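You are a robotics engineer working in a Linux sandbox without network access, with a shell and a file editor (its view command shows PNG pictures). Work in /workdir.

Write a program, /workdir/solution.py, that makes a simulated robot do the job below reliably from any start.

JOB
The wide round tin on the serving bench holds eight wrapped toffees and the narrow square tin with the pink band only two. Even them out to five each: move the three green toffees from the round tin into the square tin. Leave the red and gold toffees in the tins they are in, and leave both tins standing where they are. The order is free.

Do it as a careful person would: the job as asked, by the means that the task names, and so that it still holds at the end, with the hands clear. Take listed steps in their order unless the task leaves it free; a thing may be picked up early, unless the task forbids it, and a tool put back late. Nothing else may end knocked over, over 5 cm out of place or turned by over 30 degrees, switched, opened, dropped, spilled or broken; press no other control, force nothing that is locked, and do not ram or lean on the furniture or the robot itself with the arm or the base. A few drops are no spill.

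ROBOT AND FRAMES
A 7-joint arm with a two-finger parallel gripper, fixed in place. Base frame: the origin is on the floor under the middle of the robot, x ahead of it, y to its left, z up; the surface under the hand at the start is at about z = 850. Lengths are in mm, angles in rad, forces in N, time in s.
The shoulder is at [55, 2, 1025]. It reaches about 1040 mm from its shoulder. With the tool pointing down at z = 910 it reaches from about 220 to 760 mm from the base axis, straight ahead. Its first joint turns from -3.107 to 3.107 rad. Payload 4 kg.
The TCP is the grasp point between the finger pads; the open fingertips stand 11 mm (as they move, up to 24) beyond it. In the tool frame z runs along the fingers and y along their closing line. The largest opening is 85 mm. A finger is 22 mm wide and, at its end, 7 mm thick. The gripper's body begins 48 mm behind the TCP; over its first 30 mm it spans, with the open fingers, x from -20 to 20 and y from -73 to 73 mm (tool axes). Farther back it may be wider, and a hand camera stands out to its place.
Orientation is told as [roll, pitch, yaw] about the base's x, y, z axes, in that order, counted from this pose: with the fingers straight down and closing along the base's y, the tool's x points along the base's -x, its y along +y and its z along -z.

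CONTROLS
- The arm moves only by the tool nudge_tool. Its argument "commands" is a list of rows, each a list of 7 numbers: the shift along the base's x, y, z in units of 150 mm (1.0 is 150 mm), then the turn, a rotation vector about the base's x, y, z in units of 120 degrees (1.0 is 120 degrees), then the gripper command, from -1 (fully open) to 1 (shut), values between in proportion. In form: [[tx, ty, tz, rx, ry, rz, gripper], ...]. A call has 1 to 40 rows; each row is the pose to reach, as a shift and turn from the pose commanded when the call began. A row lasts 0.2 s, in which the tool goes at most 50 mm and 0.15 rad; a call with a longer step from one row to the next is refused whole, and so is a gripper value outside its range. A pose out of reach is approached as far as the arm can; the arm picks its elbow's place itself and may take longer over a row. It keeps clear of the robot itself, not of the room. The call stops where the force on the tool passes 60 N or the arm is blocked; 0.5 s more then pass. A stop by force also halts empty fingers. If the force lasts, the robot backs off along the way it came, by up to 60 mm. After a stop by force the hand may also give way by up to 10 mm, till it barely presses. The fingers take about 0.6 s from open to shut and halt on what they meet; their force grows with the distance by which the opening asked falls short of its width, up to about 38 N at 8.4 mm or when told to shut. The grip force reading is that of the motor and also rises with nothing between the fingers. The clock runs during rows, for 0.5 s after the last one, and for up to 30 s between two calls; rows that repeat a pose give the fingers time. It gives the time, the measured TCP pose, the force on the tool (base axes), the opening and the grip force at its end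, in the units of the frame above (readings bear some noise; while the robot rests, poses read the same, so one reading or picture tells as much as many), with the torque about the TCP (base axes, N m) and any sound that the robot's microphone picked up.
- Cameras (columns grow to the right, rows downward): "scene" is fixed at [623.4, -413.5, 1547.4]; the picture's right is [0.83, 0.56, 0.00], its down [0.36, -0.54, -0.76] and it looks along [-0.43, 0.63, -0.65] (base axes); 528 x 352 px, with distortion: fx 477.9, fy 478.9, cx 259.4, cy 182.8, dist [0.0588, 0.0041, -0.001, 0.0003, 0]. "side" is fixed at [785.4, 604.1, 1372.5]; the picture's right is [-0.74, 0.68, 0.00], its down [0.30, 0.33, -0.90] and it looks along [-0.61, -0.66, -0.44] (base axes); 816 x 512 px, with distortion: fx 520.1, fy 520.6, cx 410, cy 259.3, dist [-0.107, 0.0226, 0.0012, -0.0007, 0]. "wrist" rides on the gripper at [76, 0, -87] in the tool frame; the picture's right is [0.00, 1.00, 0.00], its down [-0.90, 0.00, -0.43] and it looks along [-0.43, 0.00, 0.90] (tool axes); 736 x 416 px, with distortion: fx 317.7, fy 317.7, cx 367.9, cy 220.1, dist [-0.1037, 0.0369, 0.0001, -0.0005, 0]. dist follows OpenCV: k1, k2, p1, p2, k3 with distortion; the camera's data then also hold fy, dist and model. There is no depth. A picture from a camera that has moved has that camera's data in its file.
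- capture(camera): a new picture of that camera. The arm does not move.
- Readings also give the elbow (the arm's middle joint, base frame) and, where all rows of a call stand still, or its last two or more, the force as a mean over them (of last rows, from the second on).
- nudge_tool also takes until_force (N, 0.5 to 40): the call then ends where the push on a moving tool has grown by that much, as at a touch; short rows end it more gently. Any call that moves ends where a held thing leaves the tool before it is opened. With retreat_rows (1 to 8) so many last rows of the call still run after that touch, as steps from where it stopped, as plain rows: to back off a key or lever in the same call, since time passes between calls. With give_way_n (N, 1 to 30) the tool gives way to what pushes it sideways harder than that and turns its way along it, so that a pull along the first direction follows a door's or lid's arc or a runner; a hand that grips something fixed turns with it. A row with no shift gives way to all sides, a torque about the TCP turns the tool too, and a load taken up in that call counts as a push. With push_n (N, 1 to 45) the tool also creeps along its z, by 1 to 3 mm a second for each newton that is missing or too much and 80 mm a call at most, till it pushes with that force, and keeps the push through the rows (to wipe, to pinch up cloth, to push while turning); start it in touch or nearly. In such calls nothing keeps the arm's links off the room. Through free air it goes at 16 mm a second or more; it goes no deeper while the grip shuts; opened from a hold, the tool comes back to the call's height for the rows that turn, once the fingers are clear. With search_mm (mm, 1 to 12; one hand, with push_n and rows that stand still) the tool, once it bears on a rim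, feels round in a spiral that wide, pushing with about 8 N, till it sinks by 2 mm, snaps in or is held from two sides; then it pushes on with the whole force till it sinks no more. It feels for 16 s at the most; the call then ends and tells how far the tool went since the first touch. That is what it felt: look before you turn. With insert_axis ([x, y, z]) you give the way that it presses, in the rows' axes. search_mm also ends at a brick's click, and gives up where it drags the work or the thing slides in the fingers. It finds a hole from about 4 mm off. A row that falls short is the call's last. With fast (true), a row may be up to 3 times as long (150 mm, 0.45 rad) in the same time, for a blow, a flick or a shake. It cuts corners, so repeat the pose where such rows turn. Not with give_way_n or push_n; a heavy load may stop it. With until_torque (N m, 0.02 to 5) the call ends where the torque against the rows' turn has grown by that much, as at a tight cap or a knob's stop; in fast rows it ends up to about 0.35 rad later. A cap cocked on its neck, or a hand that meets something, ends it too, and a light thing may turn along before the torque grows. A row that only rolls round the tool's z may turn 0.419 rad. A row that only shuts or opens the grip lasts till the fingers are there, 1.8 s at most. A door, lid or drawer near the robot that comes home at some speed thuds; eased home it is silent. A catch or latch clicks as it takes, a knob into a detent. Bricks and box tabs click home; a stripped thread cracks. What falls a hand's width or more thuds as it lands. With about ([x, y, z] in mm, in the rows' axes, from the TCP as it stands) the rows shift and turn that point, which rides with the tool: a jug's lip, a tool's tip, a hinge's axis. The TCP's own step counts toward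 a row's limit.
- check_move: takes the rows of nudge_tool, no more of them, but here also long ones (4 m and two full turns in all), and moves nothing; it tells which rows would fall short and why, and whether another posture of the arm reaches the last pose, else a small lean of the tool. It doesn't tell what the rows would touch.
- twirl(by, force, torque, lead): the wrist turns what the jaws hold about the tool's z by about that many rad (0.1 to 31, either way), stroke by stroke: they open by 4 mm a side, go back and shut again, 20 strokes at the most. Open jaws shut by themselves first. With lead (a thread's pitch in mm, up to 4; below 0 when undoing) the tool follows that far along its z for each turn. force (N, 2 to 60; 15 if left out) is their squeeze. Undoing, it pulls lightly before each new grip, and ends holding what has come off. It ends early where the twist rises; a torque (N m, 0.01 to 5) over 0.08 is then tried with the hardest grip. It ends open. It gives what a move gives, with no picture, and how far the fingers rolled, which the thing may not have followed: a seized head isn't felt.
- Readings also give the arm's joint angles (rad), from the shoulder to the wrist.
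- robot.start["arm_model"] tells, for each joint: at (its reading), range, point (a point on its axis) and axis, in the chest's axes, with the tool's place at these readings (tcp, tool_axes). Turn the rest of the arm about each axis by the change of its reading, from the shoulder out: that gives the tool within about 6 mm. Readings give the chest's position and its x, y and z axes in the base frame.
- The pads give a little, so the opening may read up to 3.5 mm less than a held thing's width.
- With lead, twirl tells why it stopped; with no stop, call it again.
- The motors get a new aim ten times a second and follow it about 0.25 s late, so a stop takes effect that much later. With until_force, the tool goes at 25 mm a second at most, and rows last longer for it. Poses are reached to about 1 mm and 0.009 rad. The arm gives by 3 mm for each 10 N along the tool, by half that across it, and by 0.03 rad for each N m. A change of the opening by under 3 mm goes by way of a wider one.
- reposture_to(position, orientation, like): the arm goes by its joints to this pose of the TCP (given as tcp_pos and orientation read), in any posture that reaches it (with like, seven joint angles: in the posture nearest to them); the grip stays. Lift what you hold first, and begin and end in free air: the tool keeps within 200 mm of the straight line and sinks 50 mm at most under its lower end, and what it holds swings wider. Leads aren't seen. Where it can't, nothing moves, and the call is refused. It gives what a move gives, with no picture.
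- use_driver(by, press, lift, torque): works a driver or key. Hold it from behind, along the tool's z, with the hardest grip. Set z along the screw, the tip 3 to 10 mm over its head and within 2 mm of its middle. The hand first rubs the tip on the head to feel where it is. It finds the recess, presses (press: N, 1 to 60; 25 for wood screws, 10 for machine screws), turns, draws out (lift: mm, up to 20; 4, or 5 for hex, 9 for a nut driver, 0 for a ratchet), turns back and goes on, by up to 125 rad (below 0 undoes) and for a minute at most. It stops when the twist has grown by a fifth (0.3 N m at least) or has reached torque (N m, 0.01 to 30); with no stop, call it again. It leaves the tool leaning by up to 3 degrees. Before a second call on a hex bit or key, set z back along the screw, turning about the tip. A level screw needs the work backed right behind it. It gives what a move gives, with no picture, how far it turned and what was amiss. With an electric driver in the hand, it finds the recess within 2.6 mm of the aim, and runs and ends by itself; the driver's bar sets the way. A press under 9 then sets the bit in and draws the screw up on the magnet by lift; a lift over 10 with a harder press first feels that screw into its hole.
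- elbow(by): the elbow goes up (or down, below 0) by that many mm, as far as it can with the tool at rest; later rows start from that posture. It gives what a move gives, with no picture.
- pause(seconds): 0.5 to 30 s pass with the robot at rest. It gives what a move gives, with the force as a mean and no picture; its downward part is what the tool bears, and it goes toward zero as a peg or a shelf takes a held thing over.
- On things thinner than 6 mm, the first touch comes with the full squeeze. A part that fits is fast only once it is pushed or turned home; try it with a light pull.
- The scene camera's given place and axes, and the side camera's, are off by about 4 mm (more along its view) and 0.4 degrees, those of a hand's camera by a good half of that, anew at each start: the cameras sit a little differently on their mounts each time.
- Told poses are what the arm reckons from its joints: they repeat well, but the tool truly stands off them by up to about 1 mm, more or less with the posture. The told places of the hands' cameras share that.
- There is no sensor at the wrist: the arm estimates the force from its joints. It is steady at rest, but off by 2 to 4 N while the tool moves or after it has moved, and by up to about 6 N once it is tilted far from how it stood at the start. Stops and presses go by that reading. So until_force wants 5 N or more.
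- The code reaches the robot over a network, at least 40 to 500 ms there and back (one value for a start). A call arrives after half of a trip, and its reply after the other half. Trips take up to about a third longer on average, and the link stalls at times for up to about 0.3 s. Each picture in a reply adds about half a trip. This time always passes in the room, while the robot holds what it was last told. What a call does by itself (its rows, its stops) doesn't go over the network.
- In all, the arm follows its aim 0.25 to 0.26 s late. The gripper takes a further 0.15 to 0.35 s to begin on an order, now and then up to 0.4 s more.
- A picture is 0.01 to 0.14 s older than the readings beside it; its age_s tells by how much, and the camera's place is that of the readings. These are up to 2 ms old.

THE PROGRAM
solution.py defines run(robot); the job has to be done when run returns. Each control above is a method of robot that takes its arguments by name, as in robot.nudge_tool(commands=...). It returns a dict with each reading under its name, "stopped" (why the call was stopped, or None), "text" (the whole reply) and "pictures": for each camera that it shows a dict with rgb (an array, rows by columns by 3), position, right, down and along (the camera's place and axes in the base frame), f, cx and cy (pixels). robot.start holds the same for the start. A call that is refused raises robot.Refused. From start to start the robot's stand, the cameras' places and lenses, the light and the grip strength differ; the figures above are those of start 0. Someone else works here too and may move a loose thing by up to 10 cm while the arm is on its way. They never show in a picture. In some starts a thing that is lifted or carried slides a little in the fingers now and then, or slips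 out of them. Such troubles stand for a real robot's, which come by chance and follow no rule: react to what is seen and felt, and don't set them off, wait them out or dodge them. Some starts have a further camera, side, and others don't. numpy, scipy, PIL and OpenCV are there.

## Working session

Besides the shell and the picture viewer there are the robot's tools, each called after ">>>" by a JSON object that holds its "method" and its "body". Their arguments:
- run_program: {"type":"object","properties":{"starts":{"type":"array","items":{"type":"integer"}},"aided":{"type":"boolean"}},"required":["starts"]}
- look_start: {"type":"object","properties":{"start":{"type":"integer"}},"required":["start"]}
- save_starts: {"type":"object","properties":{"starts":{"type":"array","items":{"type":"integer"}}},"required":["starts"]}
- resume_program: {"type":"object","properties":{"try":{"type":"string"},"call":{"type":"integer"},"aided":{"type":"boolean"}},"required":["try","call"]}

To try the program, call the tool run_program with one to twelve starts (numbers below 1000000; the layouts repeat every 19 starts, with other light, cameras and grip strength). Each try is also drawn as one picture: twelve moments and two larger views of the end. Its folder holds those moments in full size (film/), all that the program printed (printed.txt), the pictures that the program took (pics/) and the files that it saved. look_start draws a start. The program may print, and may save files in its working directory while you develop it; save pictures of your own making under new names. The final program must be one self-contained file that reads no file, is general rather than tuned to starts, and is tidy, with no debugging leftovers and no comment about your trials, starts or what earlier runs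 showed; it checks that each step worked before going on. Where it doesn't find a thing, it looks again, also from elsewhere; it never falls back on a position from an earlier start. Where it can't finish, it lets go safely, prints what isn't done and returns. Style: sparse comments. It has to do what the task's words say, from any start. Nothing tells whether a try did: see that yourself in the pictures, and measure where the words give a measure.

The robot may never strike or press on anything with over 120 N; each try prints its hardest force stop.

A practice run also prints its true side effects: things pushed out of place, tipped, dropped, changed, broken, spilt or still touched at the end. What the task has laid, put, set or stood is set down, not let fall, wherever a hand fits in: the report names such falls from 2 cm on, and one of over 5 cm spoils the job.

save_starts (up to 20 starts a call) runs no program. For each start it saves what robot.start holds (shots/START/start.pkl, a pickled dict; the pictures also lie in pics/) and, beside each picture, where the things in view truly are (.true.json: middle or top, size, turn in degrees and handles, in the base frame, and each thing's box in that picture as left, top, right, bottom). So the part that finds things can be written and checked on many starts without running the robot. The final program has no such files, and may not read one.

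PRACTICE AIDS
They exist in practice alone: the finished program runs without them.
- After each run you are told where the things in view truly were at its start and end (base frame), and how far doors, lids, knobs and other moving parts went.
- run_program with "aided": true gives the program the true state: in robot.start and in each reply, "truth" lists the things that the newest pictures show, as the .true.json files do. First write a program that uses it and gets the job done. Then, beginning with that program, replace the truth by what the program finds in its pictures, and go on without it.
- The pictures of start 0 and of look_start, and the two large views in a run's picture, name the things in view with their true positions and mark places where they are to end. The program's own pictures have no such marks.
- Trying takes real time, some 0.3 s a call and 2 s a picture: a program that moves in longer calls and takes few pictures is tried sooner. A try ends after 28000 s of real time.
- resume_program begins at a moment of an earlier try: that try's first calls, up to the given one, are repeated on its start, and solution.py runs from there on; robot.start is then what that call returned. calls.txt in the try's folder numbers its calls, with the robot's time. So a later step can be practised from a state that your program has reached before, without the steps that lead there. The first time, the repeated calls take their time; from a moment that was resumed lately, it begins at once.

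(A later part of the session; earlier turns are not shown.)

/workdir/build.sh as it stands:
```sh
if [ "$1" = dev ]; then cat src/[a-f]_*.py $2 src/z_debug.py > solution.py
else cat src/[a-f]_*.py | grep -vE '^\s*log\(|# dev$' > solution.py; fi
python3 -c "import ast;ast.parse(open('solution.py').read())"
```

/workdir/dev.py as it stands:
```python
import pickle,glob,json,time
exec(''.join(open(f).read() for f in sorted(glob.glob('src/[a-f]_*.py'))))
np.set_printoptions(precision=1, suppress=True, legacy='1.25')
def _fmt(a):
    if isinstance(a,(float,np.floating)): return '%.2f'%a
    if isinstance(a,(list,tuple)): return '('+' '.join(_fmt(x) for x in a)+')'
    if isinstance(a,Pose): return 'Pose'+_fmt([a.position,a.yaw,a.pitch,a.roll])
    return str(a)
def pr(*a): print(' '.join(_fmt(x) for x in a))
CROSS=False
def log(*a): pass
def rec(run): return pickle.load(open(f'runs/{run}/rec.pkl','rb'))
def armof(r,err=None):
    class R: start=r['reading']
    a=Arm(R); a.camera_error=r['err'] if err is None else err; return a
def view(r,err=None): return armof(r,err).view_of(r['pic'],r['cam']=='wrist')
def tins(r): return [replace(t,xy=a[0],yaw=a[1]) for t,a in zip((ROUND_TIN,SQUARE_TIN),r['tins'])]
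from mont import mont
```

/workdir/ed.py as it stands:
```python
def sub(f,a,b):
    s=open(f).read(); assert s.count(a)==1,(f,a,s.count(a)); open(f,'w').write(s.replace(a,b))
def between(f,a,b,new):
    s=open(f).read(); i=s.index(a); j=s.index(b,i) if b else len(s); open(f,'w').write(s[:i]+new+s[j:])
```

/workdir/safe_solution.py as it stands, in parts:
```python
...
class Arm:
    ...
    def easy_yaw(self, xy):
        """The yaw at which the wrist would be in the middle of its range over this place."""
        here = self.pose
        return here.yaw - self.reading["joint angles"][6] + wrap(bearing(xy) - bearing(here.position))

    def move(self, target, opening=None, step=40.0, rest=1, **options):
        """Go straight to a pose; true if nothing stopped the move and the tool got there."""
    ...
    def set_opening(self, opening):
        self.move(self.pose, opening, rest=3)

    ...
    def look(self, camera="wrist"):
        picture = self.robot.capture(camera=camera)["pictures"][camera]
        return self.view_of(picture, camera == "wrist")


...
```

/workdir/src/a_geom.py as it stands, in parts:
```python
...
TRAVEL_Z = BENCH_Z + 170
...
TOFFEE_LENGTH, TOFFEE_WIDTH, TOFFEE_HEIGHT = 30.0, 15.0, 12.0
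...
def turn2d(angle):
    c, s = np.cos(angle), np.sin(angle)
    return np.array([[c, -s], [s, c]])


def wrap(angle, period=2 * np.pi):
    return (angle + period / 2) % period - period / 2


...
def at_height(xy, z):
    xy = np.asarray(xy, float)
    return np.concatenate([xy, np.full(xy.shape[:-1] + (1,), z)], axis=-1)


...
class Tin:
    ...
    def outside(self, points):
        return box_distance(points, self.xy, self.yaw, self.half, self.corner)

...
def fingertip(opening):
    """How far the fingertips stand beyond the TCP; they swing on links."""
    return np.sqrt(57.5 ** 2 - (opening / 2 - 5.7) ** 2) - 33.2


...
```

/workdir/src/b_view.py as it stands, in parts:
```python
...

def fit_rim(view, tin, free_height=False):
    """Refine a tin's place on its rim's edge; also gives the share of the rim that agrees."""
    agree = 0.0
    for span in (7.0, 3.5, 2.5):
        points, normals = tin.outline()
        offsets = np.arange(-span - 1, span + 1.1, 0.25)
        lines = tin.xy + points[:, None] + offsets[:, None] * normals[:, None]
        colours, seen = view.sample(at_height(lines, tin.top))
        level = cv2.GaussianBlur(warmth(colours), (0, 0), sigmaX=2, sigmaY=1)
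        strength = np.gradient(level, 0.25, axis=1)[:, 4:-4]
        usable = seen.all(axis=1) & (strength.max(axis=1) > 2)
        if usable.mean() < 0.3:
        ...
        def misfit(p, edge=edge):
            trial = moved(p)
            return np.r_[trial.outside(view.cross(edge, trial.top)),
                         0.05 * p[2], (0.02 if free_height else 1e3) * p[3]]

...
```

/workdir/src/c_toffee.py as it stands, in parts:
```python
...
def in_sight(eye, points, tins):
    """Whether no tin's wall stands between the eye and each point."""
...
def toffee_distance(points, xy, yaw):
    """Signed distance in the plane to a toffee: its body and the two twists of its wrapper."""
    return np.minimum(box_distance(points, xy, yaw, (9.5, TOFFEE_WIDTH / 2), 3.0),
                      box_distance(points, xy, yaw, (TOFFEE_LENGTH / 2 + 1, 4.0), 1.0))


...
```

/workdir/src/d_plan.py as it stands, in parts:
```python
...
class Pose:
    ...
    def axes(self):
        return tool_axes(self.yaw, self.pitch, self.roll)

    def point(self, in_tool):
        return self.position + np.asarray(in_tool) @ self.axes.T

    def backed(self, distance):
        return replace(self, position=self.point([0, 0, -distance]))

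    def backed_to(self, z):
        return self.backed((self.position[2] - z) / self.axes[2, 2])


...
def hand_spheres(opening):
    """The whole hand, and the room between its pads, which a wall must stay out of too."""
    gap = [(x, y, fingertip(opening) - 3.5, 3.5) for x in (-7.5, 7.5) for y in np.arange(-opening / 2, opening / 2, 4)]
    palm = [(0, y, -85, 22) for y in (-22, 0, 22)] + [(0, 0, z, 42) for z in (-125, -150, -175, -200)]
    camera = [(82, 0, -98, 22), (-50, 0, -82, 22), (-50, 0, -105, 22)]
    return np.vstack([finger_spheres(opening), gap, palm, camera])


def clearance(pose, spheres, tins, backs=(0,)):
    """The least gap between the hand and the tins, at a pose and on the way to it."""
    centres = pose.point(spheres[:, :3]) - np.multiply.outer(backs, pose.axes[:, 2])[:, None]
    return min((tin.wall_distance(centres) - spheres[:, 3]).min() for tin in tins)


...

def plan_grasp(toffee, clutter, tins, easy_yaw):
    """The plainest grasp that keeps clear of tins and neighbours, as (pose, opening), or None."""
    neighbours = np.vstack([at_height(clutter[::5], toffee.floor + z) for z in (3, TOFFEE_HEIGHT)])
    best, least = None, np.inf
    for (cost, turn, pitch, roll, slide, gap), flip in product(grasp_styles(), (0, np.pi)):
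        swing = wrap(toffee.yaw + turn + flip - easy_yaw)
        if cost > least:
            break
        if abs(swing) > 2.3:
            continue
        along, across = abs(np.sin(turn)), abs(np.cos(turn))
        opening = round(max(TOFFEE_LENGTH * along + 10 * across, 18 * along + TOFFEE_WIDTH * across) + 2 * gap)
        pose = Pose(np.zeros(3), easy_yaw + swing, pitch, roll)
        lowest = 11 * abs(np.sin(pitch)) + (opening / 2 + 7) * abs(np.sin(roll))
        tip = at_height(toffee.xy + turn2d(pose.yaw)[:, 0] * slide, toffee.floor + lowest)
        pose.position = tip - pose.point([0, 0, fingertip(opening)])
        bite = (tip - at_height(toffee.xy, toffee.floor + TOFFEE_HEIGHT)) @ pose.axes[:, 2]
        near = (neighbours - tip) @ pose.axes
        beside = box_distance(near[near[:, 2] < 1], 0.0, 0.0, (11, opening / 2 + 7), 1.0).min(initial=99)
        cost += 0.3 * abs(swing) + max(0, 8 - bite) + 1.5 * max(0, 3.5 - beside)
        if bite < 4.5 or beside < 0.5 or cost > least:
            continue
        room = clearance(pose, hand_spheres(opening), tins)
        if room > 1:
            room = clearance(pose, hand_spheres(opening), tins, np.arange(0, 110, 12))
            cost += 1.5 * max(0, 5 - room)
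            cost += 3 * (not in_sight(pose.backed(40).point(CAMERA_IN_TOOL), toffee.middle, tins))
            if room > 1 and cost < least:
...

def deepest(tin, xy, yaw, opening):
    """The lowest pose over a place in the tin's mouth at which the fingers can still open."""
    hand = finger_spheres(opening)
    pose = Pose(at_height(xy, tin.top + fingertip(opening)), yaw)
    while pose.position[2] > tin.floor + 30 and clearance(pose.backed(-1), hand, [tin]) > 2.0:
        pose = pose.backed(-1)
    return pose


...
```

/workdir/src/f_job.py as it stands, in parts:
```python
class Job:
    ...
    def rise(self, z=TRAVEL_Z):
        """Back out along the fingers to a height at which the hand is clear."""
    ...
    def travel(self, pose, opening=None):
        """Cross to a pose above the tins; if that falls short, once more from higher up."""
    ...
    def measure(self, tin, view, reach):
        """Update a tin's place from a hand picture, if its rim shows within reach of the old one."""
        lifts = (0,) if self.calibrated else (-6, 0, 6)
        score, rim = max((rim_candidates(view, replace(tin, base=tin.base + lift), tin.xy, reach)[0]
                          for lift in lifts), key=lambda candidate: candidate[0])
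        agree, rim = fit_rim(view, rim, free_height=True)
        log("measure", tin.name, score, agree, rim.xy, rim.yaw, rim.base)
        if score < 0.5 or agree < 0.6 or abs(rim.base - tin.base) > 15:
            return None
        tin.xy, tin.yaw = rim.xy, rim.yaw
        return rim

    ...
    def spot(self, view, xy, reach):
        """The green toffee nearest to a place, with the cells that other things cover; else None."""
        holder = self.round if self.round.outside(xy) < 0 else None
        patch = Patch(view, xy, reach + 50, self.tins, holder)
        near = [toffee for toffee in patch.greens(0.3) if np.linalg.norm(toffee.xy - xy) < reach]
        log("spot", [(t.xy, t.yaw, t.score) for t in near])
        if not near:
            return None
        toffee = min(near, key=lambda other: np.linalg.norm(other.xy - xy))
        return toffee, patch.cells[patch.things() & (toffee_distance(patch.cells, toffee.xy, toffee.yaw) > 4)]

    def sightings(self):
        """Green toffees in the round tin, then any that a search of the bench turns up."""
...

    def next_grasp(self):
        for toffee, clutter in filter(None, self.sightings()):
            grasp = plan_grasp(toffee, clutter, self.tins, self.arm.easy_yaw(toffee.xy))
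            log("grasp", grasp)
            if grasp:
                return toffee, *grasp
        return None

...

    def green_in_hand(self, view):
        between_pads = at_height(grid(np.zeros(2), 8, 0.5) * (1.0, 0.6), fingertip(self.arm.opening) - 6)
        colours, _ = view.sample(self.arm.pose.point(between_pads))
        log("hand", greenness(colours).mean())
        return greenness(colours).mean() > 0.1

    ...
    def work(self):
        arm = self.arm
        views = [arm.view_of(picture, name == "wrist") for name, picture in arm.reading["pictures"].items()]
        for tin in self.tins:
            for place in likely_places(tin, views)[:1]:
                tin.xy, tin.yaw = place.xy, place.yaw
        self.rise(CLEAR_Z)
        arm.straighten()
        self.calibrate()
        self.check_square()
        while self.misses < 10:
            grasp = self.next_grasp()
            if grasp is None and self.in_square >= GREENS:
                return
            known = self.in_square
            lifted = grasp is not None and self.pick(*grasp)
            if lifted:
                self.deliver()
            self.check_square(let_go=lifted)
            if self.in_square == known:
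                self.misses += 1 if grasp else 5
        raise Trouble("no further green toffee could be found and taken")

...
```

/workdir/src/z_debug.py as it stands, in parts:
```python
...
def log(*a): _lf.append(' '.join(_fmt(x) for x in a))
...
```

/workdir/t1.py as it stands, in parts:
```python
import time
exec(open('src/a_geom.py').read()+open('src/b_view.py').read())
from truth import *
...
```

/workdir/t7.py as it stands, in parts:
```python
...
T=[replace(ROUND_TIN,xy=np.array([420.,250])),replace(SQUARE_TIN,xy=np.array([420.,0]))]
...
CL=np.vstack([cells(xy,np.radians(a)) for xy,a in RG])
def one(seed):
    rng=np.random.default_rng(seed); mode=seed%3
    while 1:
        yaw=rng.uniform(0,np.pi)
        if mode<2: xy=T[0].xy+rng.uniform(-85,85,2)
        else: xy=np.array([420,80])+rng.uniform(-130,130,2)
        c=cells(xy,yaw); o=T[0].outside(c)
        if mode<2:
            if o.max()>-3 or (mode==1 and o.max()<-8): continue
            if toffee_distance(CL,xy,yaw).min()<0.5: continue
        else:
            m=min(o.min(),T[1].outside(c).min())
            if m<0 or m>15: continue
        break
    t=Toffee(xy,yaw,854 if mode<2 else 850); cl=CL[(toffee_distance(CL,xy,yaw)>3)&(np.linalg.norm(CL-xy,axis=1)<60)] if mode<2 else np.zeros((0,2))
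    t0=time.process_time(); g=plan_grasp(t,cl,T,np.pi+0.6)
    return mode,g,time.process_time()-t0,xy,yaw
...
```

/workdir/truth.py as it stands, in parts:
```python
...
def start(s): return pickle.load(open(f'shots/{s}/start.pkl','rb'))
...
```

View /workdir/pics/m.png

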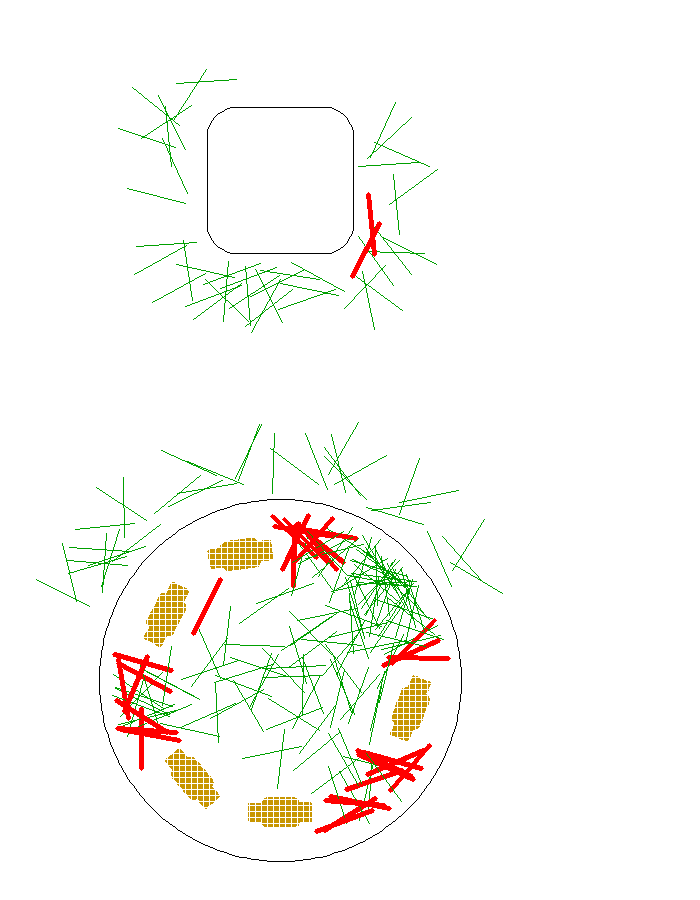

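```bash
cd /workdir && python3 - <<'E'
from ed import *
f='src/d_plan.py'
sub(f,'''def plan_grasp(toffee, clutter, tins, easy_yaw):
    """The plainest grasp that keeps clear of tins and neighbours, as (pose, opening), or None."""
''','''def plan_grasp(toffee, clutter, tins, easy_yaw, shut=False):
    """The plainest pose and opening round a toffee, or shut on top of it, clear of all else; or None."""
''')
sub(f,'''        opening = round(max(TOFFEE_LENGTH * along + 10 * across, 18 * along + TOFFEE_WIDTH * across) + 2 * gap)
''','''        width = max(TOFFEE_LENGTH * along + 10 * across, 18 * along + TOFFEE_WIDTH * across)
        opening = 0 if shut else round(width + 2 * gap)
''')
sub(f,'''        pose.position = tip - pose.point([0, 0, fingertip(opening)])
        bite = (tip - at_height(toffee.xy, toffee.floor + TOFFEE_HEIGHT)) @ pose.axes[:, 2]
''','''        bite = (tip - at_height(toffee.xy, toffee.floor + TOFFEE_HEIGHT)) @ pose.axes[:, 2]
        tip[2] += shut * (bite - 2)
        pose.position = tip - pose.point([0, 0, fingertip(opening)])
''')
sub(f,'''def deepest(''','''def plan_drag(toffee, clutter, tins, pose):
    """The end of the short drag from this pose that gives a hemmed-in toffee the most room."""
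    def room(shift):
        return min(min(clearance(pose.shifted(share * shift), hand_spheres(0), tins),
                       toffee_distance(clutter, toffee.xy + share * shift, toffee.yaw).min(initial=99)) / share
                   for share in (0.25, 0.5, 1.0))

    return pose.shifted(max((turn2d(angle) @ (22, 0) for angle in np.radians(np.arange(0, 360, 15))), key=room))


def deepest(''')
sub(f,'''    def backed_to(''','''    def shifted(self, xy):
        return replace(self, position=self.position + at_height(xy, 0.0))

    def backed_to(''')
f='src/f_job.py'
between(f,'    def next_grasp(self):','    def green_in_hand','''    def next_target(self):
        """A green toffee that the hand can get at, as (toffee, clutter, pose, opening); else None."""
        for toffee, clutter in filter(None, self.sightings()):
            for shut in (False, True):
                grasp = plan_grasp(toffee, clutter, self.tins, self.arm.easy_yaw(toffee.xy), shut)
                log("grasp", grasp)
                if grasp:
                    return toffee, clutter, *grasp
        return None

    # Moving a toffee

    def approach(self, toffee, pose, opening):
        """Close in on a toffee, looking again at each stage; true if the fingertips touch down as planned."""
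        arm = self.arm
        if not self.travel(pose.backed_to(TRAVEL_Z), opening):
            return False
        for height in (40, 16):
            view = arm.look()
            if in_sight(view.position, toffee.middle, self.tins):
                found = self.spot(view, toffee.xy, 6)
                if found is None or abs(wrap(found[0].yaw - toffee.yaw, np.pi)) > 0.45:
                    return False
                truer = pose.shifted(found[0].xy - toffee.xy)
                if clearance(truer, hand_spheres(opening), self.tins) > 1:
                    toffee, pose = found[0], truer
            if not arm.move(pose.backed(height), step=10, until_force=10):
                return False
        arm.move(pose.backed(-6), step=2.5, rest=0, until_force=5)
        log("touch", (pose.position - arm.pose.position) @ pose.axes[:, 2])
        return (pose.position - arm.pose.position) @ pose.axes[:, 2] < (5 if opening else 9)

    def pick(self, toffee, clutter, pose, opening):
        """True if the toffee is held and lifted; one that is hemmed in is only dragged into the open."""
        arm = self.arm
        if not self.approach(toffee, pose, opening):
            return False
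        if opening == 0:
            arm.move(plan_drag(toffee, clutter, self.tins, arm.pose), step=3, push_n=5)
            return False
        self.taken_from = arm.pose.backed(1.5)
        arm.move(self.taken_from, rest=0)
        arm.set_opening(0)
        if not 6 < arm.opening < opening - 2:
            arm.set_opening(opening)
            return False
        self.rise()
        return arm.holding

''')
sub(f,'''            grasp = self.next_grasp()
            if grasp is None and''','''            target = self.next_target()
            if target is None and''')
sub(f,'lifted = grasp is not None and self.pick(*grasp)','lifted = target is not None and self.pick(*target)')
sub(f,'1 if grasp else 5','1 if target else 5')
sub(f,'''toffee_distance(patch.cells, toffee.xy, toffee.yaw) > 4)]''','''toffee_distance(patch.cells, toffee.xy, toffee.yaw) > 3.5)]''')
E
cat > src/y_cramp.py <<'E'


_deliver=Job.deliver
def _cramp(self):
    """dev only: sets the first toffees down in cramped places"""
    if not hasattr(self,'rng'):
        self.rng=np.random.default_rng(int(self.arm.robot.start['pictures']['wrist']['rgb'].sum())); self.spots=list(self.rng.permutation(5)[:2])
    if not self.spots: return _deliver(self)
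    a=np.radians([-79,-16,42,62,172][self.spots.pop()]); arm=self.arm
    xy=self.round.xy+turn2d(a)@(self.rng.uniform(68,71),0)
    yaw=a+self.rng.uniform(-0.1,0.1)
    pose=Pose(np.zeros(3),yaw,-0.3) if np.cos(yaw-arm.easy_yaw(xy))>0 else Pose(np.zeros(3),yaw+np.pi,0.3)
    pose.position=at_height(xy,854+16)-pose.point([0,0,20])
    self.travel(pose.backed_to(TRAVEL_Z)); arm.move(pose,step=10,until_force=6); arm.set_opening(24); self.rise(); log('FAULT cramp',xy)
    self.misses-=1
Job.deliver=_cramp
E
sh build.sh dev src/y_cramp.py; cat > show.sh <<'E'
for s in $2; do echo == $s; cut -c1-${3:-125} runs/$1_start$s/log.txt | awk '/FAULT|LOOSE|TRUTH|^grasp|^hand|^touch|^round|^bench|^spot \(\)/' | sed -E 's/^ +//; s/\(Pose\(//' | uniq | tail -n +3 | awk '/^touch|^hand|^spot/{printf " %s", $0; next}{printf "\n%s", $0}'; echo; done
E
```

```text
(no output)
```

>>> {"method": "run_program", "body": {"starts": [3,4,5,7,16,17], "aided": true}}

```text
start 3: the program ran to its end; ended at 205 s after 114 calls; force stops 0; side effects: none; picture: runs/014_start3/film.png
truly, at the start (base frame, mm): wrapped toffee middle [448.0, 250.0, 860.0], turned 0.0 degrees; empty tea tin middle [420.0, 0.0, 906.0], turned 0.0 degrees; wrapped toffee middle [405.0, 276.0, 860.0], turned 0.0 degrees; wrapped toffee middle [405.0, 224.0, 860.0], turned 0.0 degrees; wrapped toffee middle [363.0, 217.0, 860.0], turned -63.0 degrees; wrapped toffee middle [400.0, 187.0, 860.0], turned -9.0 degrees; tin of toffees middle [420.0, 250.0, 888.0], turned 0.0 degrees; wrapped toffee middle [376.0, 299.0, 860.0], turned -130.0 degrees; wrapped toffee middle [420.0, 316.0, 860.0], turned 180.0 degrees; wrapped toffee middle [485.0, 264.0, 860.0], turned 111.0 degrees; tea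 bag middle [575.0, 10.0, 853.0]; coffee capsule middle [580.0, 390.0, 863.0], turned 25.0 degrees
truly, at the end (base frame, mm): wrapped toffee middle [422.0, 19.0, 873.0], turned -17.0 degrees; empty tea tin middle [420.0, 0.0, 906.0], turned 0.0 degrees; wrapped toffee middle [422.0, 2.0, 872.0], turned 2.0 degrees
truly, parts that move: cream candle button slides from 0 (shut) to 2 (open) mm: -0 at the start, -0 to -0 on the way, -0 at the end; top serving bench drawer slides from 0 (shut) to 638 (open) mm: 0 at the start, 0 to 0 on the way, 0 at the end
Done: the three green toffees are in the square tin.

start 4: the program ran to its end; ended at 224 s after 118 calls; force stops 0; side effects: none; picture: runs/014_start4/film.png
truly, at the start (base frame, mm): wrapped toffee middle [498.0, 250.0, 860.0], turned 0.0 degrees; empty tea tin middle [470.0, 0.0, 906.0], turned 0.0 degrees; wrapped toffee middle [455.0, 276.0, 860.0], turned 0.0 degrees; wrapped toffee middle [455.0, 224.0, 860.0], turned 0.0 degrees; wrapped toffee middle [426.0, 299.0, 860.0], turned -130.0 degrees; wrapped toffee middle [413.0, 217.0, 860.0], turned -63.0 degrees; tin of toffees middle [470.0, 250.0, 888.0], turned 0.0 degrees; wrapped toffee middle [470.0, 316.0, 860.0], turned 180.0 degrees
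truly, at the end (base frame, mm): empty tea tin middle [470.0, 0.0, 906.0], turned 0.0 degrees; wrapped toffee middle [448.0, 5.0, 860.0], turned 63.0 degrees; wrapped toffee middle [469.0, -1.0, 865.0], turned 0.0 degrees
truly, parts that move: cream candle button slides from 0 (shut) to 2 (open) mm: -0 at the start, -0 to -0 on the way, -0 at the end
Done: the three green toffees are in the square tin.

start 5: the program ran to its end; ended at 231 s after 117 calls; force stops 0; side effects: none; picture: runs/014_start5/film.png
truly, at the start (base frame, mm): wrapped toffee middle [448.0, 300.0, 860.0], turned 0.0 degrees; empty tea tin middle [420.0, 50.0, 906.0], turned 0.0 degrees; wrapped toffee middle [405.0, 326.0, 860.0], turned 0.0 degrees; wrapped toffee middle [405.0, 274.0, 860.0], turned 0.0 degrees; wrapped toffee middle [363.0, 267.0, 860.0], turned -63.0 degrees; wrapped toffee middle [376.0, 349.0, 860.0], turned -130.0 degrees; tin of toffees middle [420.0, 300.0, 888.0], turned 0.0 degrees; wrapped toffee middle [400.0, 237.0, 860.0], turned -9.0 degrees; wrapped toffee middle [420.0, 366.0, 860.0], turned 180.0 degrees
truly, at the end (base frame, mm): wrapped toffee middle [440.0, 66.0, 861.0], turned -105.0 degrees; empty tea tin middle [420.0, 50.0, 906.0], turned 0.0 degrees; wrapped toffee middle [445.0, 35.0, 860.0], turned -98.0 degrees; wrapped toffee middle [405.0, 45.0, 861.0], turned 168.0 degrees
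truly, parts that move: cream candle button slides from 0 (shut) to 2 (open) mm: -0 at the start, -0 to -0 on the way, -0 at the end; top serving bench drawer slides from 0 (shut) to 638 (open) mm: 0 at the start, 0 to 0 on the way, 0 at the end
Done: the three green toffees are in the square tin.

start 7: the program ran to its end; ended at 252 s after 108 calls; force stops 0; side effects: none; picture: runs/014_start7/film.png
truly, at the start (base frame, mm): wrapped toffee middle [498.0, 250.0, 860.0], turned 0.0 degrees; empty tea tin middle [470.0, 0.0, 906.0], turned 0.0 degrees; wrapped toffee middle [455.0, 276.0, 860.0], turned 0.0 degrees; wrapped toffee middle [455.0, 224.0, 860.0], turned 0.0 degrees; wrapped toffee middle [413.0, 217.0, 860.0], turned -63.0 degrees; wrapped toffee middle [450.0, 187.0, 860.0], turned -9.0 degrees; tin of toffees middle [470.0, 250.0, 888.0], turned 0.0 degrees; wrapped toffee middle [426.0, 299.0, 860.0], turned -130.0 degrees; wrapped toffee middle [470.0, 316.0, 860.0], turned 180.0 degrees; wrapped toffee middle [535.0, 264.0, 860.0], turned 111.0 degrees; tea bag middle [625.0, 10.0, 853.0]; tea bag middle [615.0, -65.0, 853.0]
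truly, at the end (base frame, mm): wrapped toffee middle [468.0, -9.0, 874.0], turned 5.0 degrees; empty tea tin middle [470.0, 0.0, 906.0], turned 0.0 degrees; wrapped toffee middle [488.0, -3.0, 861.0], turned -162.0 degrees; wrapped toffee middle [460.0, 4.0, 861.0], turned -151.0 degrees
truly, parts that move: cream candle button slides from 0 (shut) to 2 (open) mm: -0 at the start, -0 to -0 on the way, -0 at the end
Done: the three green toffees are in the square tin.

start 16: the program ran to its end; ended at 206 s after 106 calls; force stops 0; side effects: none; picture: runs/014_start16/film.png
truly, at the start (base frame, mm): wrapped toffee middle [448.0, 300.0, 860.0], turned 0.0 degrees; empty tea tin middle [420.0, 50.0, 906.0], turned 0.0 degrees; wrapped toffee middle [405.0, 326.0, 860.0], turned 0.0 degrees; wrapped toffee middle [405.0, 274.0, 860.0], turned 0.0 degrees; wrapped toffee middle [376.0, 349.0, 860.0], turned -130.0 degrees; wrapped toffee middle [363.0, 267.0, 860.0], turned -63.0 degrees; tin of toffees middle [420.0, 300.0, 888.0], turned 0.0 degrees; wrapped toffee middle [420.0, 366.0, 860.0], turned 180.0 degrees
truly, at the end (base frame, mm): wrapped toffee middle [424.0, 46.0, 872.0], turned 20.0 degrees; empty tea tin middle [420.0, 50.0, 906.0], turned 0.0 degrees; wrapped toffee middle [425.0, 27.0, 873.0], turned 2.0 degrees; wrapped toffee middle [414.0, 55.0, 860.0], turned -6.0 degrees
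truly, parts that move: cream candle button slides from 0 (shut) to 2 (open) mm: -0 at the start, -0 to -0 on the way, -0 at the end; top serving bench drawer slides from 0 (shut) to 638 (open) mm: 0 at the start, 0 to 0 on the way, 0 at the end
Done: the three green toffees are in the square tin.

start 17: the program ran to its end; ended at 229 s after 106 calls; force stops 0; side effects: none; picture: runs/014_start17/film.png
truly, at the start (base frame, mm): wrapped toffee middle [448.0, 300.0, 860.0], turned 0.0 degrees; empty tea tin middle [420.0, 50.0, 906.0], turned 0.0 degrees; wrapped toffee middle [405.0, 326.0, 860.0], turned 0.0 degrees; wrapped toffee middle [405.0, 274.0, 860.0], turned 0.0 degrees; wrapped toffee middle [363.0, 267.0, 860.0], turned -63.0 degrees; tin of toffees middle [420.0, 300.0, 888.0], turned 0.0 degrees; wrapped toffee middle [376.0, 349.0, 860.0], turned -130.0 degrees; wrapped toffee middle [400.0, 237.0, 860.0], turned -9.0 degrees; wrapped toffee middle [420.0, 366.0, 860.0], turned 180.0 degrees; wrapped toffee middle [485.0, 314.0, 860.0], turned 111.0 degrees
truly, at the end (base frame, mm): wrapped toffee middle [413.0, 45.0, 873.0], turned -1.0 degrees; empty tea tin middle [420.0, 50.0, 906.0], turned 0.0 degrees; wrapped toffee middle [438.0, 51.0, 864.0], turned -15.0 degrees; wrapped toffee middle [410.0, 50.0, 860.0], turned 162.0 degrees
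truly, parts that move: cream candle button slides from 0 (shut) to 2 (open) mm: -0 at the start, -0 to -0 on the way, -0 at the end; top serving bench drawer slides from 0 (shut) to 638 (open) mm: 0 at the start, 0 to 0 on the way, 0 at the end
Done: the three green toffees are in the square tin.
```

```bash
cd /workdir && sed -i 's/|^round//' show.sh && sh show.sh 014 "3 4 5 7 16 17"; for s in 3 4 5; do grep -A22 -E "^grasp.* 0\)$" runs/014_start$s/log.txt | grep -E "mv|touch|^round" | cut -c1-120| sed -n '4,6p;10p'; done
```

```text
== 3

grasp [405.8 226.2 879.1] 3.14 0 0.07) 27) touch -0.30
FAULT cramp [471.8 295.8]
grasp [467.1 292.9 880.5] -2.51 0.36 0) 20) touch 2.41
FAULT cramp [486.9 231.5]
grasp [406.3 274.7 879.1] -3.14 0 -0.07) 27) touch -0.45 hand 0.99 hand 1.00 hand 0.99
grasp [477.3 232.2 880.3] 3.00 0.36 0) 23) touch 4.27 hand 0.48
grasp [447.9 250.4 877.8] 3.14 0 0) 27) touch 0.23 hand 1.00
== 4

grasp [454.  225.7 879.1] -3.14 0 0.07) 27) touch 0.40
FAULT cramp [482.5 182.6]
grasp [479.8 187.8 880.1] 4.89 -0.24 0) 20) touch 3.90
FAULT cramp [399.8 259.6]
TRUTH tin of toffees ((469.00 250.00 888.00) 0.00)
grasp [406.2 259.3 880.1] -3.28 -0.36 0) 27) spot ()
grasp [453.4 274.8 879.1] -3.14 0 -0.07) 27) touch 0.18 hand 0.94
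grasp [495.4 249.2 877.8] -3.14 0 0) 27) touch 0.63 hand 1.00
grasp [406.3 258.9 880.1] 3.00 -0.36 0) 27) spot ()
grasp [406.1 258.9 880.1] 3.00 -0.36 0) 27) touch 0.78 hand 0.93
== 5

grasp [405.1 274.9 879.1] 3.14 0 0.07) 27) touch -0.22
FAULT cramp [487.6 279.7]
grasp [405.8 323.5 879.1] 3.14 0 -0.07) 27) touch -0.22
FAULT cramp [434.  230.7]
TRUTH tin of toffees ((420.00 299.00 888.00) 0.00)
grasp [433.1 239.  880.1] -1.40 -0.24 0) 20) touch 2.31 hand 0.74
grasp [447.9 297.5 877.8] -3.14 0 0) 27) touch -0.07 hand 0.94
grasp [474.7 278.  880.1] 2.88 0.36 0) 27) touch 13.08
grasp [475.6 276.9 880.1] -3.28 0.50 0) 27) touch -0.58
TRUTH tin of toffees ((421.00 299.00 888.00) 0.00) hand 0.53
== 7

grasp [454.1 226.  879.1] 3.14 0 0.07) 27) touch -0.19
FAULT cramp [483.7 180.7]
grasp [455.5 274.4 879.1] -3.14 0 -0.07) 27) touch -0.39
FAULT cramp [402.3 259.8]
grasp [412.2 257.7 879.9] 5.99 0.50 0) 31) touch -0.06 hand 0.65
grasp [483.7 193.5 880.1] -1.47 -0.36 0) 27) touch -0.12 hand 0.84
grasp [496.8 249.4 877.8] 3.14 0 0) 27) touch -0.17 hand 0.91
== 16

grasp [405.  275.7 879.1] -3.14 0 0.07) 27) touch -0.33
FAULT cramp [352.7 309.3]
TRUTH tin of toffees ((419.00 300.00 888.00) 0.00)
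grasp [359.2 308.1 879.7] -3.28 -0.24 0) 27) touch -0.08
FAULT cramp [453.  361.6]
grasp [447.5 353.2 880.3] -2.09 0.36 0) 23) touch 1.68 hand 0.67
grasp [404.6 324.2 879.1] -3.14 0 -0.07) 27) touch -0.13 hand 0.99
grasp [446.9 299.5 877.8] -3.14 0 0) 27) touch 0.03 hand 0.99
== 17

grasp [403.7 275.5 879.1] 3.14 0 0.07) 27) touch -0.34
FAULT cramp [471.3 347. ]
grasp [463.7 342.  880.5] -2.37 0.36 0) 20) touch 2.24
FAULT cramp [432.3 233.6]
grasp [431.  241.9 880.1] -1.40 -0.24 0) 20) touch 1.84 hand 0.99
grasp [403.9 324.1 879.1] -3.14 0 -0.07) 27) touch -0.24 hand 1.00
grasp [445.9 300.  877.8] -3.14 0 0) 27) touch -0.07 hand 0.99
```

```bash
cd /workdir && grep -h -E "^hover" runs/01[234]_*/log.txt | sort -k2 -n | head -14; grep -B4 -A3 -E "^hover" runs/014_start3/log.txt | grep -E "hover|pic|release" | head -12; cat >> src/y_cramp.py <<'E'
_plan=plan_grasp; _forced=[]
def plan_grasp(toffee,clutter,tins,easy,shut=False):
    if not shut and -28<tins[0].outside(toffee.xy)<0 and len(_forced)<3: _forced.append(1); log('FAULT drag',toffee.xy,toffee.yaw); return None
    return _plan(toffee,clutter,tins,easy,shut)
E
sh build.sh dev src/y_cramp.py
```

```text
hover 0.67 [-0.4 -0.4]
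hover 0.69 [-0.1 -0.2]
hover 0.70 [-0.2 -0.6]
hover 0.70 [-0.6 -0.2]
hover 0.80 [ 6.4 -0.2]
hover 0.80 [5.9 0.1]
hover 0.81 [ 5.8 -0.1]
hover 0.81 [ 5.9 -0.1]
hover 0.81 [6.4 0.1]
hover 0.83 [6.1 0.2]
hover 0.88 [-0.2 -0.2]
hover 0.89 [ 0.  -0.2]
hover 0.89 [-0.   0.4]
hover 0.89 [0.2 0.3]
release Pose([421.1   0.1 948.1] -3.14 0.00 0.00)
   #58 pic wrist 16
hover 0.80 [5.9 0.1]
   #60 pic wrist 17
release Pose([420.7   0.1 948.1] 3.14 0.00 0.00)
   #62 pic wrist 18
hover 0.83 [6.1 0.2]
   #64 pic wrist 19
release Pose([421.2   0.2 948.1] -3.14 0.00 0.00)
   #66 pic wrist 20
hover 0.92 [-0.5  0.1]
release Pose([421.1   2.3 949.1] 3.14 0.00 0.00)
```

>>> {"method": "run_program", "body": {"starts": [4,5,16,17], "aided": true}}

```text
start 4: the program crashed; ended at 67 s after 30 calls; force stops 0; side effects: none; picture: runs/015_start4/film.png
truly, at the start (base frame, mm): wrapped toffee middle [498.0, 250.0, 860.0], turned 0.0 degrees; empty tea tin middle [470.0, 0.0, 906.0], turned 0.0 degrees; wrapped toffee middle [455.0, 276.0, 860.0], turned 0.0 degrees; wrapped toffee middle [455.0, 224.0, 860.0], turned 0.0 degrees; wrapped toffee middle [426.0, 299.0, 860.0], turned -130.0 degrees; wrapped toffee middle [413.0, 217.0, 860.0], turned -63.0 degrees; tin of toffees middle [470.0, 250.0, 888.0], turned 0.0 degrees; wrapped toffee middle [470.0, 316.0, 860.0], turned 180.0 degrees
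truly, at the end (base frame, mm): wrapped toffee middle [498.0, 250.0, 860.0], turned 0.0 degrees; empty tea tin middle [470.0, 0.0, 906.0], turned 0.0 degrees; wrapped toffee middle [455.0, 276.0, 860.0], turned 0.0 degrees; wrapped toffee middle [482.0, 184.0, 860.0], turned 103.0 degrees; tin of toffees middle [470.0, 250.0, 888.0], turned 0.0 degrees; wrapped toffee middle [413.0, 217.0, 860.0], turned -63.0 degrees; wrapped toffee middle [426.0, 299.0, 860.0], turned -130.0 degrees; wrapped toffee middle [442.0, 185.0, 860.0], turned -12.0 degrees; wrapped toffee middle [470.0, 316.0, 860.0], turned 180.0 degrees; wrapped toffee middle [535.0, 264.0, 860.0], turned 111.0 degrees; coffee capsule middle [630.0, 390.0, 863.0], turned 25.0 degrees; cream candle button middle [670.0, 469.0, 887.0], slid to -0.0 (shut 0.0, open 2.0); coffee capsule middle [715.0, 390.0, 863.0], turned 25.0 degrees; tea bag middle [625.0, 10.0, 853.0]; battery candle middle [670.0, 480.0, 879.0], turned 0.0 degrees; sugar bowl middle [800.0, 170.0, 878.0], turned 0.0 degrees
truly, parts that move: cream candle button slides from 0 (shut) to 2 (open) mm: -0 at the start, -0 to -0 on the way, -0 at the end
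Traceback (most recent call last):
  File "solution.py", line 911, in run
    _run(spy)
    ~~~~^^^^^
  File "solution.py", line 836, in run
    step()
    ~~~~^^
  File "solution.py", line 813, in work
    target = self.next_target()
  File "solution.py", line 717, in next_target
    grasp = plan_grasp(toffee, clutter, self.tins, self.arm.easy_yaw(toffee.xy), shut)
  File "solution.py", line 862, in plan_grasp
    return _plan(toffee,clutter,tins,easy,shut)
  File "solution.py", line 444, in plan_grasp
    room = clearance(pose, hand_spheres(opening), tins)
                           ~~~~~~~~~~~~^^^^^^^^^
  File "solution.py", line 398, in hand_spheres
    return np.vstack([finger_spheres(opening), gap, palm, camera])
           ~~~~~~~~~^^^^^^^^^^^^^^^^^^^^^^^^^^^^^^^^^^^^^^^^^^^^^^
ValueError: all the input array dimensions except for the concatenation axis must match exactly, but along dimension 1, the array at index 0 has size 4 and the array at index 1 has size 0

start 5: the program crashed; ended at 101 s after 47 calls; force stops 0; side effects: none; picture: runs/015_start5/film.png
truly, at the start (base frame, mm): wrapped toffee middle [448.0, 300.0, 860.0], turned 0.0 degrees; empty tea tin middle [420.0, 50.0, 906.0], turned 0.0 degrees; wrapped toffee middle [405.0, 326.0, 860.0], turned 0.0 degrees; wrapped toffee middle [405.0, 274.0, 860.0], turned 0.0 degrees; wrapped toffee middle [363.0, 267.0, 860.0], turned -63.0 degrees; wrapped toffee middle [376.0, 349.0, 860.0], turned -130.0 degrees; tin of toffees middle [420.0, 300.0, 888.0], turned 0.0 degrees; wrapped toffee middle [400.0, 237.0, 860.0], turned -9.0 degrees; wrapped toffee middle [420.0, 366.0, 860.0], turned 180.0 degrees
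truly, at the end (base frame, mm): wrapped toffee middle [449.0, 298.0, 860.0], turned 0.0 degrees; empty tea tin middle [420.0, 50.0, 906.0], turned 0.0 degrees; wrapped toffee middle [434.0, 228.0, 860.0], turned 99.0 degrees; wrapped toffee middle [484.0, 279.0, 860.0], turned -29.0 degrees; tin of toffees middle [421.0, 298.0, 888.0], turned 0.0 degrees; wrapped toffee middle [363.0, 265.0, 860.0], turned -63.0 degrees; wrapped toffee middle [376.0, 347.0, 860.0], turned -130.0 degrees; wrapped toffee middle [394.0, 235.0, 860.0], turned -13.0 degrees; wrapped toffee middle [421.0, 364.0, 860.0], turned 180.0 degrees; wrapped toffee middle [485.0, 314.0, 860.0], turned 115.0 degrees; wrapped toffee middle [420.0, 66.0, 860.0], turned 0.0 degrees; coffee capsule middle [580.0, 440.0, 863.0], turned 25.0 degrees; wrapped toffee middle [420.0, 34.0, 860.0], turned 0.0 degrees; cream candle button middle [620.0, 519.0, 887.0], slid to -0.0 (shut 0.0, open 2.0); tea bag middle [575.0, 60.0, 853.0]; coffee capsule middle [665.0, 440.0, 863.0], turned 25.0 degrees
truly, parts that move: cream candle button slides from 0 (shut) to 2 (open) mm: -0 at the start, -0 to -0 on the way, -0 at the end; top serving bench drawer slides from 0 (shut) to 638 (open) mm: 0 at the start, 0 to 0 on the way, 0 at the end
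Traceback (most recent call last):
  File "solution.py", line 911, in run
    _run(spy)
    ~~~~^^^^^
  File "solution.py", line 836, in run
    step()
    ~~~~^^
  File "solution.py", line 813, in work
    target = self.next_target()
  File "solution.py", line 717, in next_target
    grasp = plan_grasp(toffee, clutter, self.tins, self.arm.easy_yaw(toffee.xy), shut)
  File "solution.py", line 862, in plan_grasp
    return _plan(toffee,clutter,tins,easy,shut)
  File "solution.py", line 444, in plan_grasp
    room = clearance(pose, hand_spheres(opening), tins)
                           ~~~~~~~~~~~~^^^^^^^^^
  File "solution.py", line 398, in hand_spheres
    return np.vstack([finger_spheres(opening), gap, palm, camera])
           ~~~~~~~~~^^^^^^^^^^^^^^^^^^^^^^^^^^^^^^^^^^^^^^^^^^^^^^
ValueError: all the input array dimensions except for the concatenation axis must match exactly, but along dimension 1, the array at index 0 has size 4 and the array at index 1 has size 0

start 16: the program crashed; ended at 63 s after 30 calls; force stops 0; side effects: none; picture: runs/015_start16/film.png
truly, at the start (base frame, mm): wrapped toffee middle [448.0, 300.0, 860.0], turned 0.0 degrees; empty tea tin middle [420.0, 50.0, 906.0], turned 0.0 degrees; wrapped toffee middle [405.0, 326.0, 860.0], turned 0.0 degrees; wrapped toffee middle [405.0, 274.0, 860.0], turned 0.0 degrees; wrapped toffee middle [376.0, 349.0, 860.0], turned -130.0 degrees; wrapped toffee middle [363.0, 267.0, 860.0], turned -63.0 degrees; tin of toffees middle [420.0, 300.0, 888.0], turned 0.0 degrees; wrapped toffee middle [420.0, 366.0, 860.0], turned 180.0 degrees
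truly, at the end (base frame, mm): wrapped toffee middle [448.0, 300.0, 860.0], turned 0.0 degrees; empty tea tin middle [420.0, 50.0, 906.0], turned 0.0 degrees; wrapped toffee middle [405.0, 326.0, 860.0], turned 0.0 degrees; wrapped toffee middle [357.0, 309.0, 860.0], turned -12.0 degrees; tin of toffees middle [420.0, 300.0, 888.0], turned 0.0 degrees; wrapped toffee middle [363.0, 267.0, 860.0], turned -63.0 degrees; wrapped toffee middle [376.0, 349.0, 860.0], turned -130.0 degrees; wrapped toffee middle [400.0, 237.0, 860.0], turned -9.0 degrees; wrapped toffee middle [420.0, 366.0, 860.0], turned 180.0 degrees; wrapped toffee middle [485.0, 314.0, 860.0], turned 111.0 degrees; coffee capsule middle [580.0, 440.0, 863.0], turned 25.0 degrees; coffee capsule middle [665.0, 440.0, 863.0], turned 25.0 degrees; tea bag middle [575.0, 60.0, 853.0]; battery candle middle [620.0, 530.0, 879.0], turned 0.0 degrees; sugar bowl middle [750.0, 220.0, 878.0], turned 0.0 degrees; wine glass middle [790.0, 360.0, 952.0], turned 0.0 degrees
truly, parts that move: cream candle button slides from 0 (shut) to 2 (open) mm: -0 at the start, -0 to -0 on the way, -0 at the end; top serving bench drawer slides from 0 (shut) to 638 (open) mm: 0 at the start, 0 to 0 on the way, 0 at the end
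Traceback (most recent call last):
  File "solution.py", line 911, in run
    _run(spy)
    ~~~~^^^^^
  File "solution.py", line 836, in run
    step()
    ~~~~^^
  File "solution.py", line 813, in work
    target = self.next_target()
  File "solution.py", line 717, in next_target
    grasp = plan_grasp(toffee, clutter, self.tins, self.arm.easy_yaw(toffee.xy), shut)
  File "solution.py", line 862, in plan_grasp
    return _plan(toffee,clutter,tins,easy,shut)
  File "solution.py", line 444, in plan_grasp
    room = clearance(pose, hand_spheres(opening), tins)
                           ~~~~~~~~~~~~^^^^^^^^^
  File "solution.py", line 398, in hand_spheres
    return np.vstack([finger_spheres(opening), gap, palm, camera])
           ~~~~~~~~~^^^^^^^^^^^^^^^^^^^^^^^^^^^^^^^^^^^^^^^^^^^^^^
ValueError: all the input array dimensions except for the concatenation axis must match exactly, but along dimension 1, the array at index 0 has size 4 and the array at index 1 has size 0

start 17: the program crashed; ended at 70 s after 30 calls; force stops 0; side effects: none; picture: runs/015_start17/film.png
truly, at the start (base frame, mm): wrapped toffee middle [448.0, 300.0, 860.0], turned 0.0 degrees; empty tea tin middle [420.0, 50.0, 906.0], turned 0.0 degrees; wrapped toffee middle [405.0, 326.0, 860.0], turned 0.0 degrees; wrapped toffee middle [405.0, 274.0, 860.0], turned 0.0 degrees; wrapped toffee middle [363.0, 267.0, 860.0], turned -63.0 degrees; tin of toffees middle [420.0, 300.0, 888.0], turned 0.0 degrees; wrapped toffee middle [376.0, 349.0, 860.0], turned -130.0 degrees; wrapped toffee middle [400.0, 237.0, 860.0], turned -9.0 degrees; wrapped toffee middle [420.0, 366.0, 860.0], turned 180.0 degrees; wrapped toffee middle [485.0, 314.0, 860.0], turned 111.0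 degrees
truly, at the end (base frame, mm): wrapped toffee middle [448.0, 300.0, 860.0], turned 0.0 degrees; empty tea tin middle [420.0, 50.0, 906.0], turned 0.0 degrees; wrapped toffee middle [405.0, 326.0, 860.0], turned 0.0 degrees; wrapped toffee middle [470.0, 349.0, 860.0], turned 46.0 degrees; tin of toffees middle [420.0, 300.0, 888.0], turned 0.0 degrees; wrapped toffee middle [363.0, 267.0, 860.0], turned -63.0 degrees; wrapped toffee middle [376.0, 349.0, 860.0], turned -130.0 degrees; wrapped toffee middle [400.0, 237.0, 860.0], turned -9.0 degrees; wrapped toffee middle [420.0, 366.0, 860.0], turned -180.0 degrees; wrapped toffee middle [485.0, 314.0, 860.0], turned 111.0 degrees; coffee capsule middle [580.0, 440.0, 863.0], turned 25.0 degrees; coffee capsule middle [665.0, 440.0, 863.0], turned 25.0 degrees; tea bag middle [575.0, 60.0, 853.0]; battery candle middle [620.0, 530.0, 879.0], turned 0.0 degrees; sugar bowl middle [750.0, 220.0, 878.0], turned 0.0 degrees; wine glass middle [790.0, 360.0, 952.0], turned 0.0 degrees
truly, parts that move: cream candle button slides from 0 (shut) to 2 (open) mm: -0 at the start, -0 to -0 on the way, -0 at the end; top serving bench drawer slides from 0 (shut) to 638 (open) mm: 0 at the start, 0 to 0 on the way, 0 at the end
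Traceback (most recent call last):
  File "solution.py", line 911, in run
    _run(spy)
    ~~~~^^^^^
  File "solution.py", line 836, in run
    step()
    ~~~~^^
  File "solution.py", line 813, in work
    target = self.next_target()
  File "solution.py", line 717, in next_target
    grasp = plan_grasp(toffee, clutter, self.tins, self.arm.easy_yaw(toffee.xy), shut)
  File "solution.py", line 862, in plan_grasp
    return _plan(toffee,clutter,tins,easy,shut)
  File "solution.py", line 444, in plan_grasp
    room = clearance(pose, hand_spheres(opening), tins)
                           ~~~~~~~~~~~~^^^^^^^^^
  File "solution.py", line 398, in hand_spheres
    return np.vstack([finger_spheres(opening), gap, palm, camera])
           ~~~~~~~~~^^^^^^^^^^^^^^^^^^^^^^^^^^^^^^^^^^^^^^^^^^^^^^
ValueError: all the input array dimensions except for the concatenation axis must match exactly, but along dimension 1, the array at index 0 has size 4 and the array at index 1 has size 0
```

```bash
cd /workdir && python3 - <<'E'
from ed import *
sub('src/d_plan.py','''    gap = [(x, y, fingertip(opening) - 3.5, 3.5) for x in (-7.5, 7.5) for y in np.arange(-opening / 2, opening / 2, 4)]
''','''    gap = [(x, share * opening, fingertip(opening) - 3.5, 3.5)
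           for x, share in product((-7.5, 7.5), np.linspace(-0.5, 0.5, 9))]
''')
sub('src/b_view.py','def fit_rim(view, tin, free_height=False):','def fit_rim(view, tin, rough=False):')
sub('src/b_view.py','for span in (7.0, 3.5, 2.5):','for span in (7.0, 3.5, 2.5) if rough else (3.0, 2.5):')
sub('src/b_view.py','0.02 if free_height else','0.02 if rough else')
sub('src/f_job.py','free_height=True','rough=True')
E
cat > t8.py <<'E'
exec(open('dev.py').read())
out={}
for run in sorted(glob.glob('runs/01[24]_*')):
    for r in rec(run[5:]):
        if r['cam']!='wrist' or not r['err'].any(): continue
        p=np.array(r['reading']['tcp_pos']); T=tins(r)
        if abs(p[2]-1020)<3 and T[1].outside(p)<0:
            v=view(r)
            for d in ((0,0,0),(4,0,0),(-4,0,0),(0,5,0),(6,0,0),(-7,0,0),(12,0,0),(0,-15,0),(0,0,0.15),(40,20,0)):
                t=replace(T[1],xy=T[1].xy+d[:2],yaw=T[1].yaw+d[2]); a,rim=fit_rim(v,t); out.setdefault(d,[]).append((a,np.linalg.norm(rim.xy-t.xy)))
for d,v in out.items():
    v=np.array(v); pr(d,len(v),'agree',v[:,0].min(),v[:,0].max(),'shift',v[:,1].min(),v[:,1].max(),'pass',np.mean((v[:,0]>0.85)&(v[:,1]<3)),np.mean((v[:,0]>0.7)&(v[:,1]<3)))
E
python3 t8.py; sed -i 's/^def one(seed):/def one(seed,shut=False):/; s/np.pi+0.6)$/np.pi+0.6) or plan_grasp(t,cl,T,np.pi+0.6,True)\n    if g and g[1]==0: e=plan_drag(t,cl,T,g[0]); t2=Toffee(xy+(e.position-g[0].position)[:2],yaw,t.floor); g=plan_grasp(t2,CL[np.linalg.norm(CL-t2.xy,axis=1)<60],T,np.pi+0.6)/' t7.py; python3 t7.py; sh build.sh dev src/y_cramp.py
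```

```text
(0 0 0) 57 agree 0.88 1.00 shift 0.01 0.85 pass 1.00 1.00
(4 0 0) 57 agree 0.79 0.86 shift 1.29 2.32 pass 0.02 1.00
(-4 0 0) 57 agree 0.88 1.00 shift 3.28 4.26 pass 0.00 0.00
(0 5 0) 57 agree 0.37 0.98 shift 0.52 4.98 pass 0.00 0.00
(6 0 0) 57 agree 0.79 0.86 shift 0.09 1.02 pass 0.02 1.00
(-7 0 0) 57 agree 0.52 0.87 shift 0.37 4.96 pass 0.00 0.40
(12 0 0) 57 agree 0.57 0.88 shift 0.83 5.44 pass 0.00 0.02
(0 -15 0) 57 agree 0.00 0.53 shift 0.00 5.55 pass 0.00 0.00
(0 0 0.15) 57 agree 0.89 1.00 shift 0.02 0.86 pass 1.00 1.00
(40 20 0) 57 agree 0.00 0.28 shift 0.00 3.17 pass 0.00 0.00
0 ok 1.00 t 0.30 2.28
1 ok 1.00 t 1.33 4.16
2 ok 1.00 t 0.30 2.64
```

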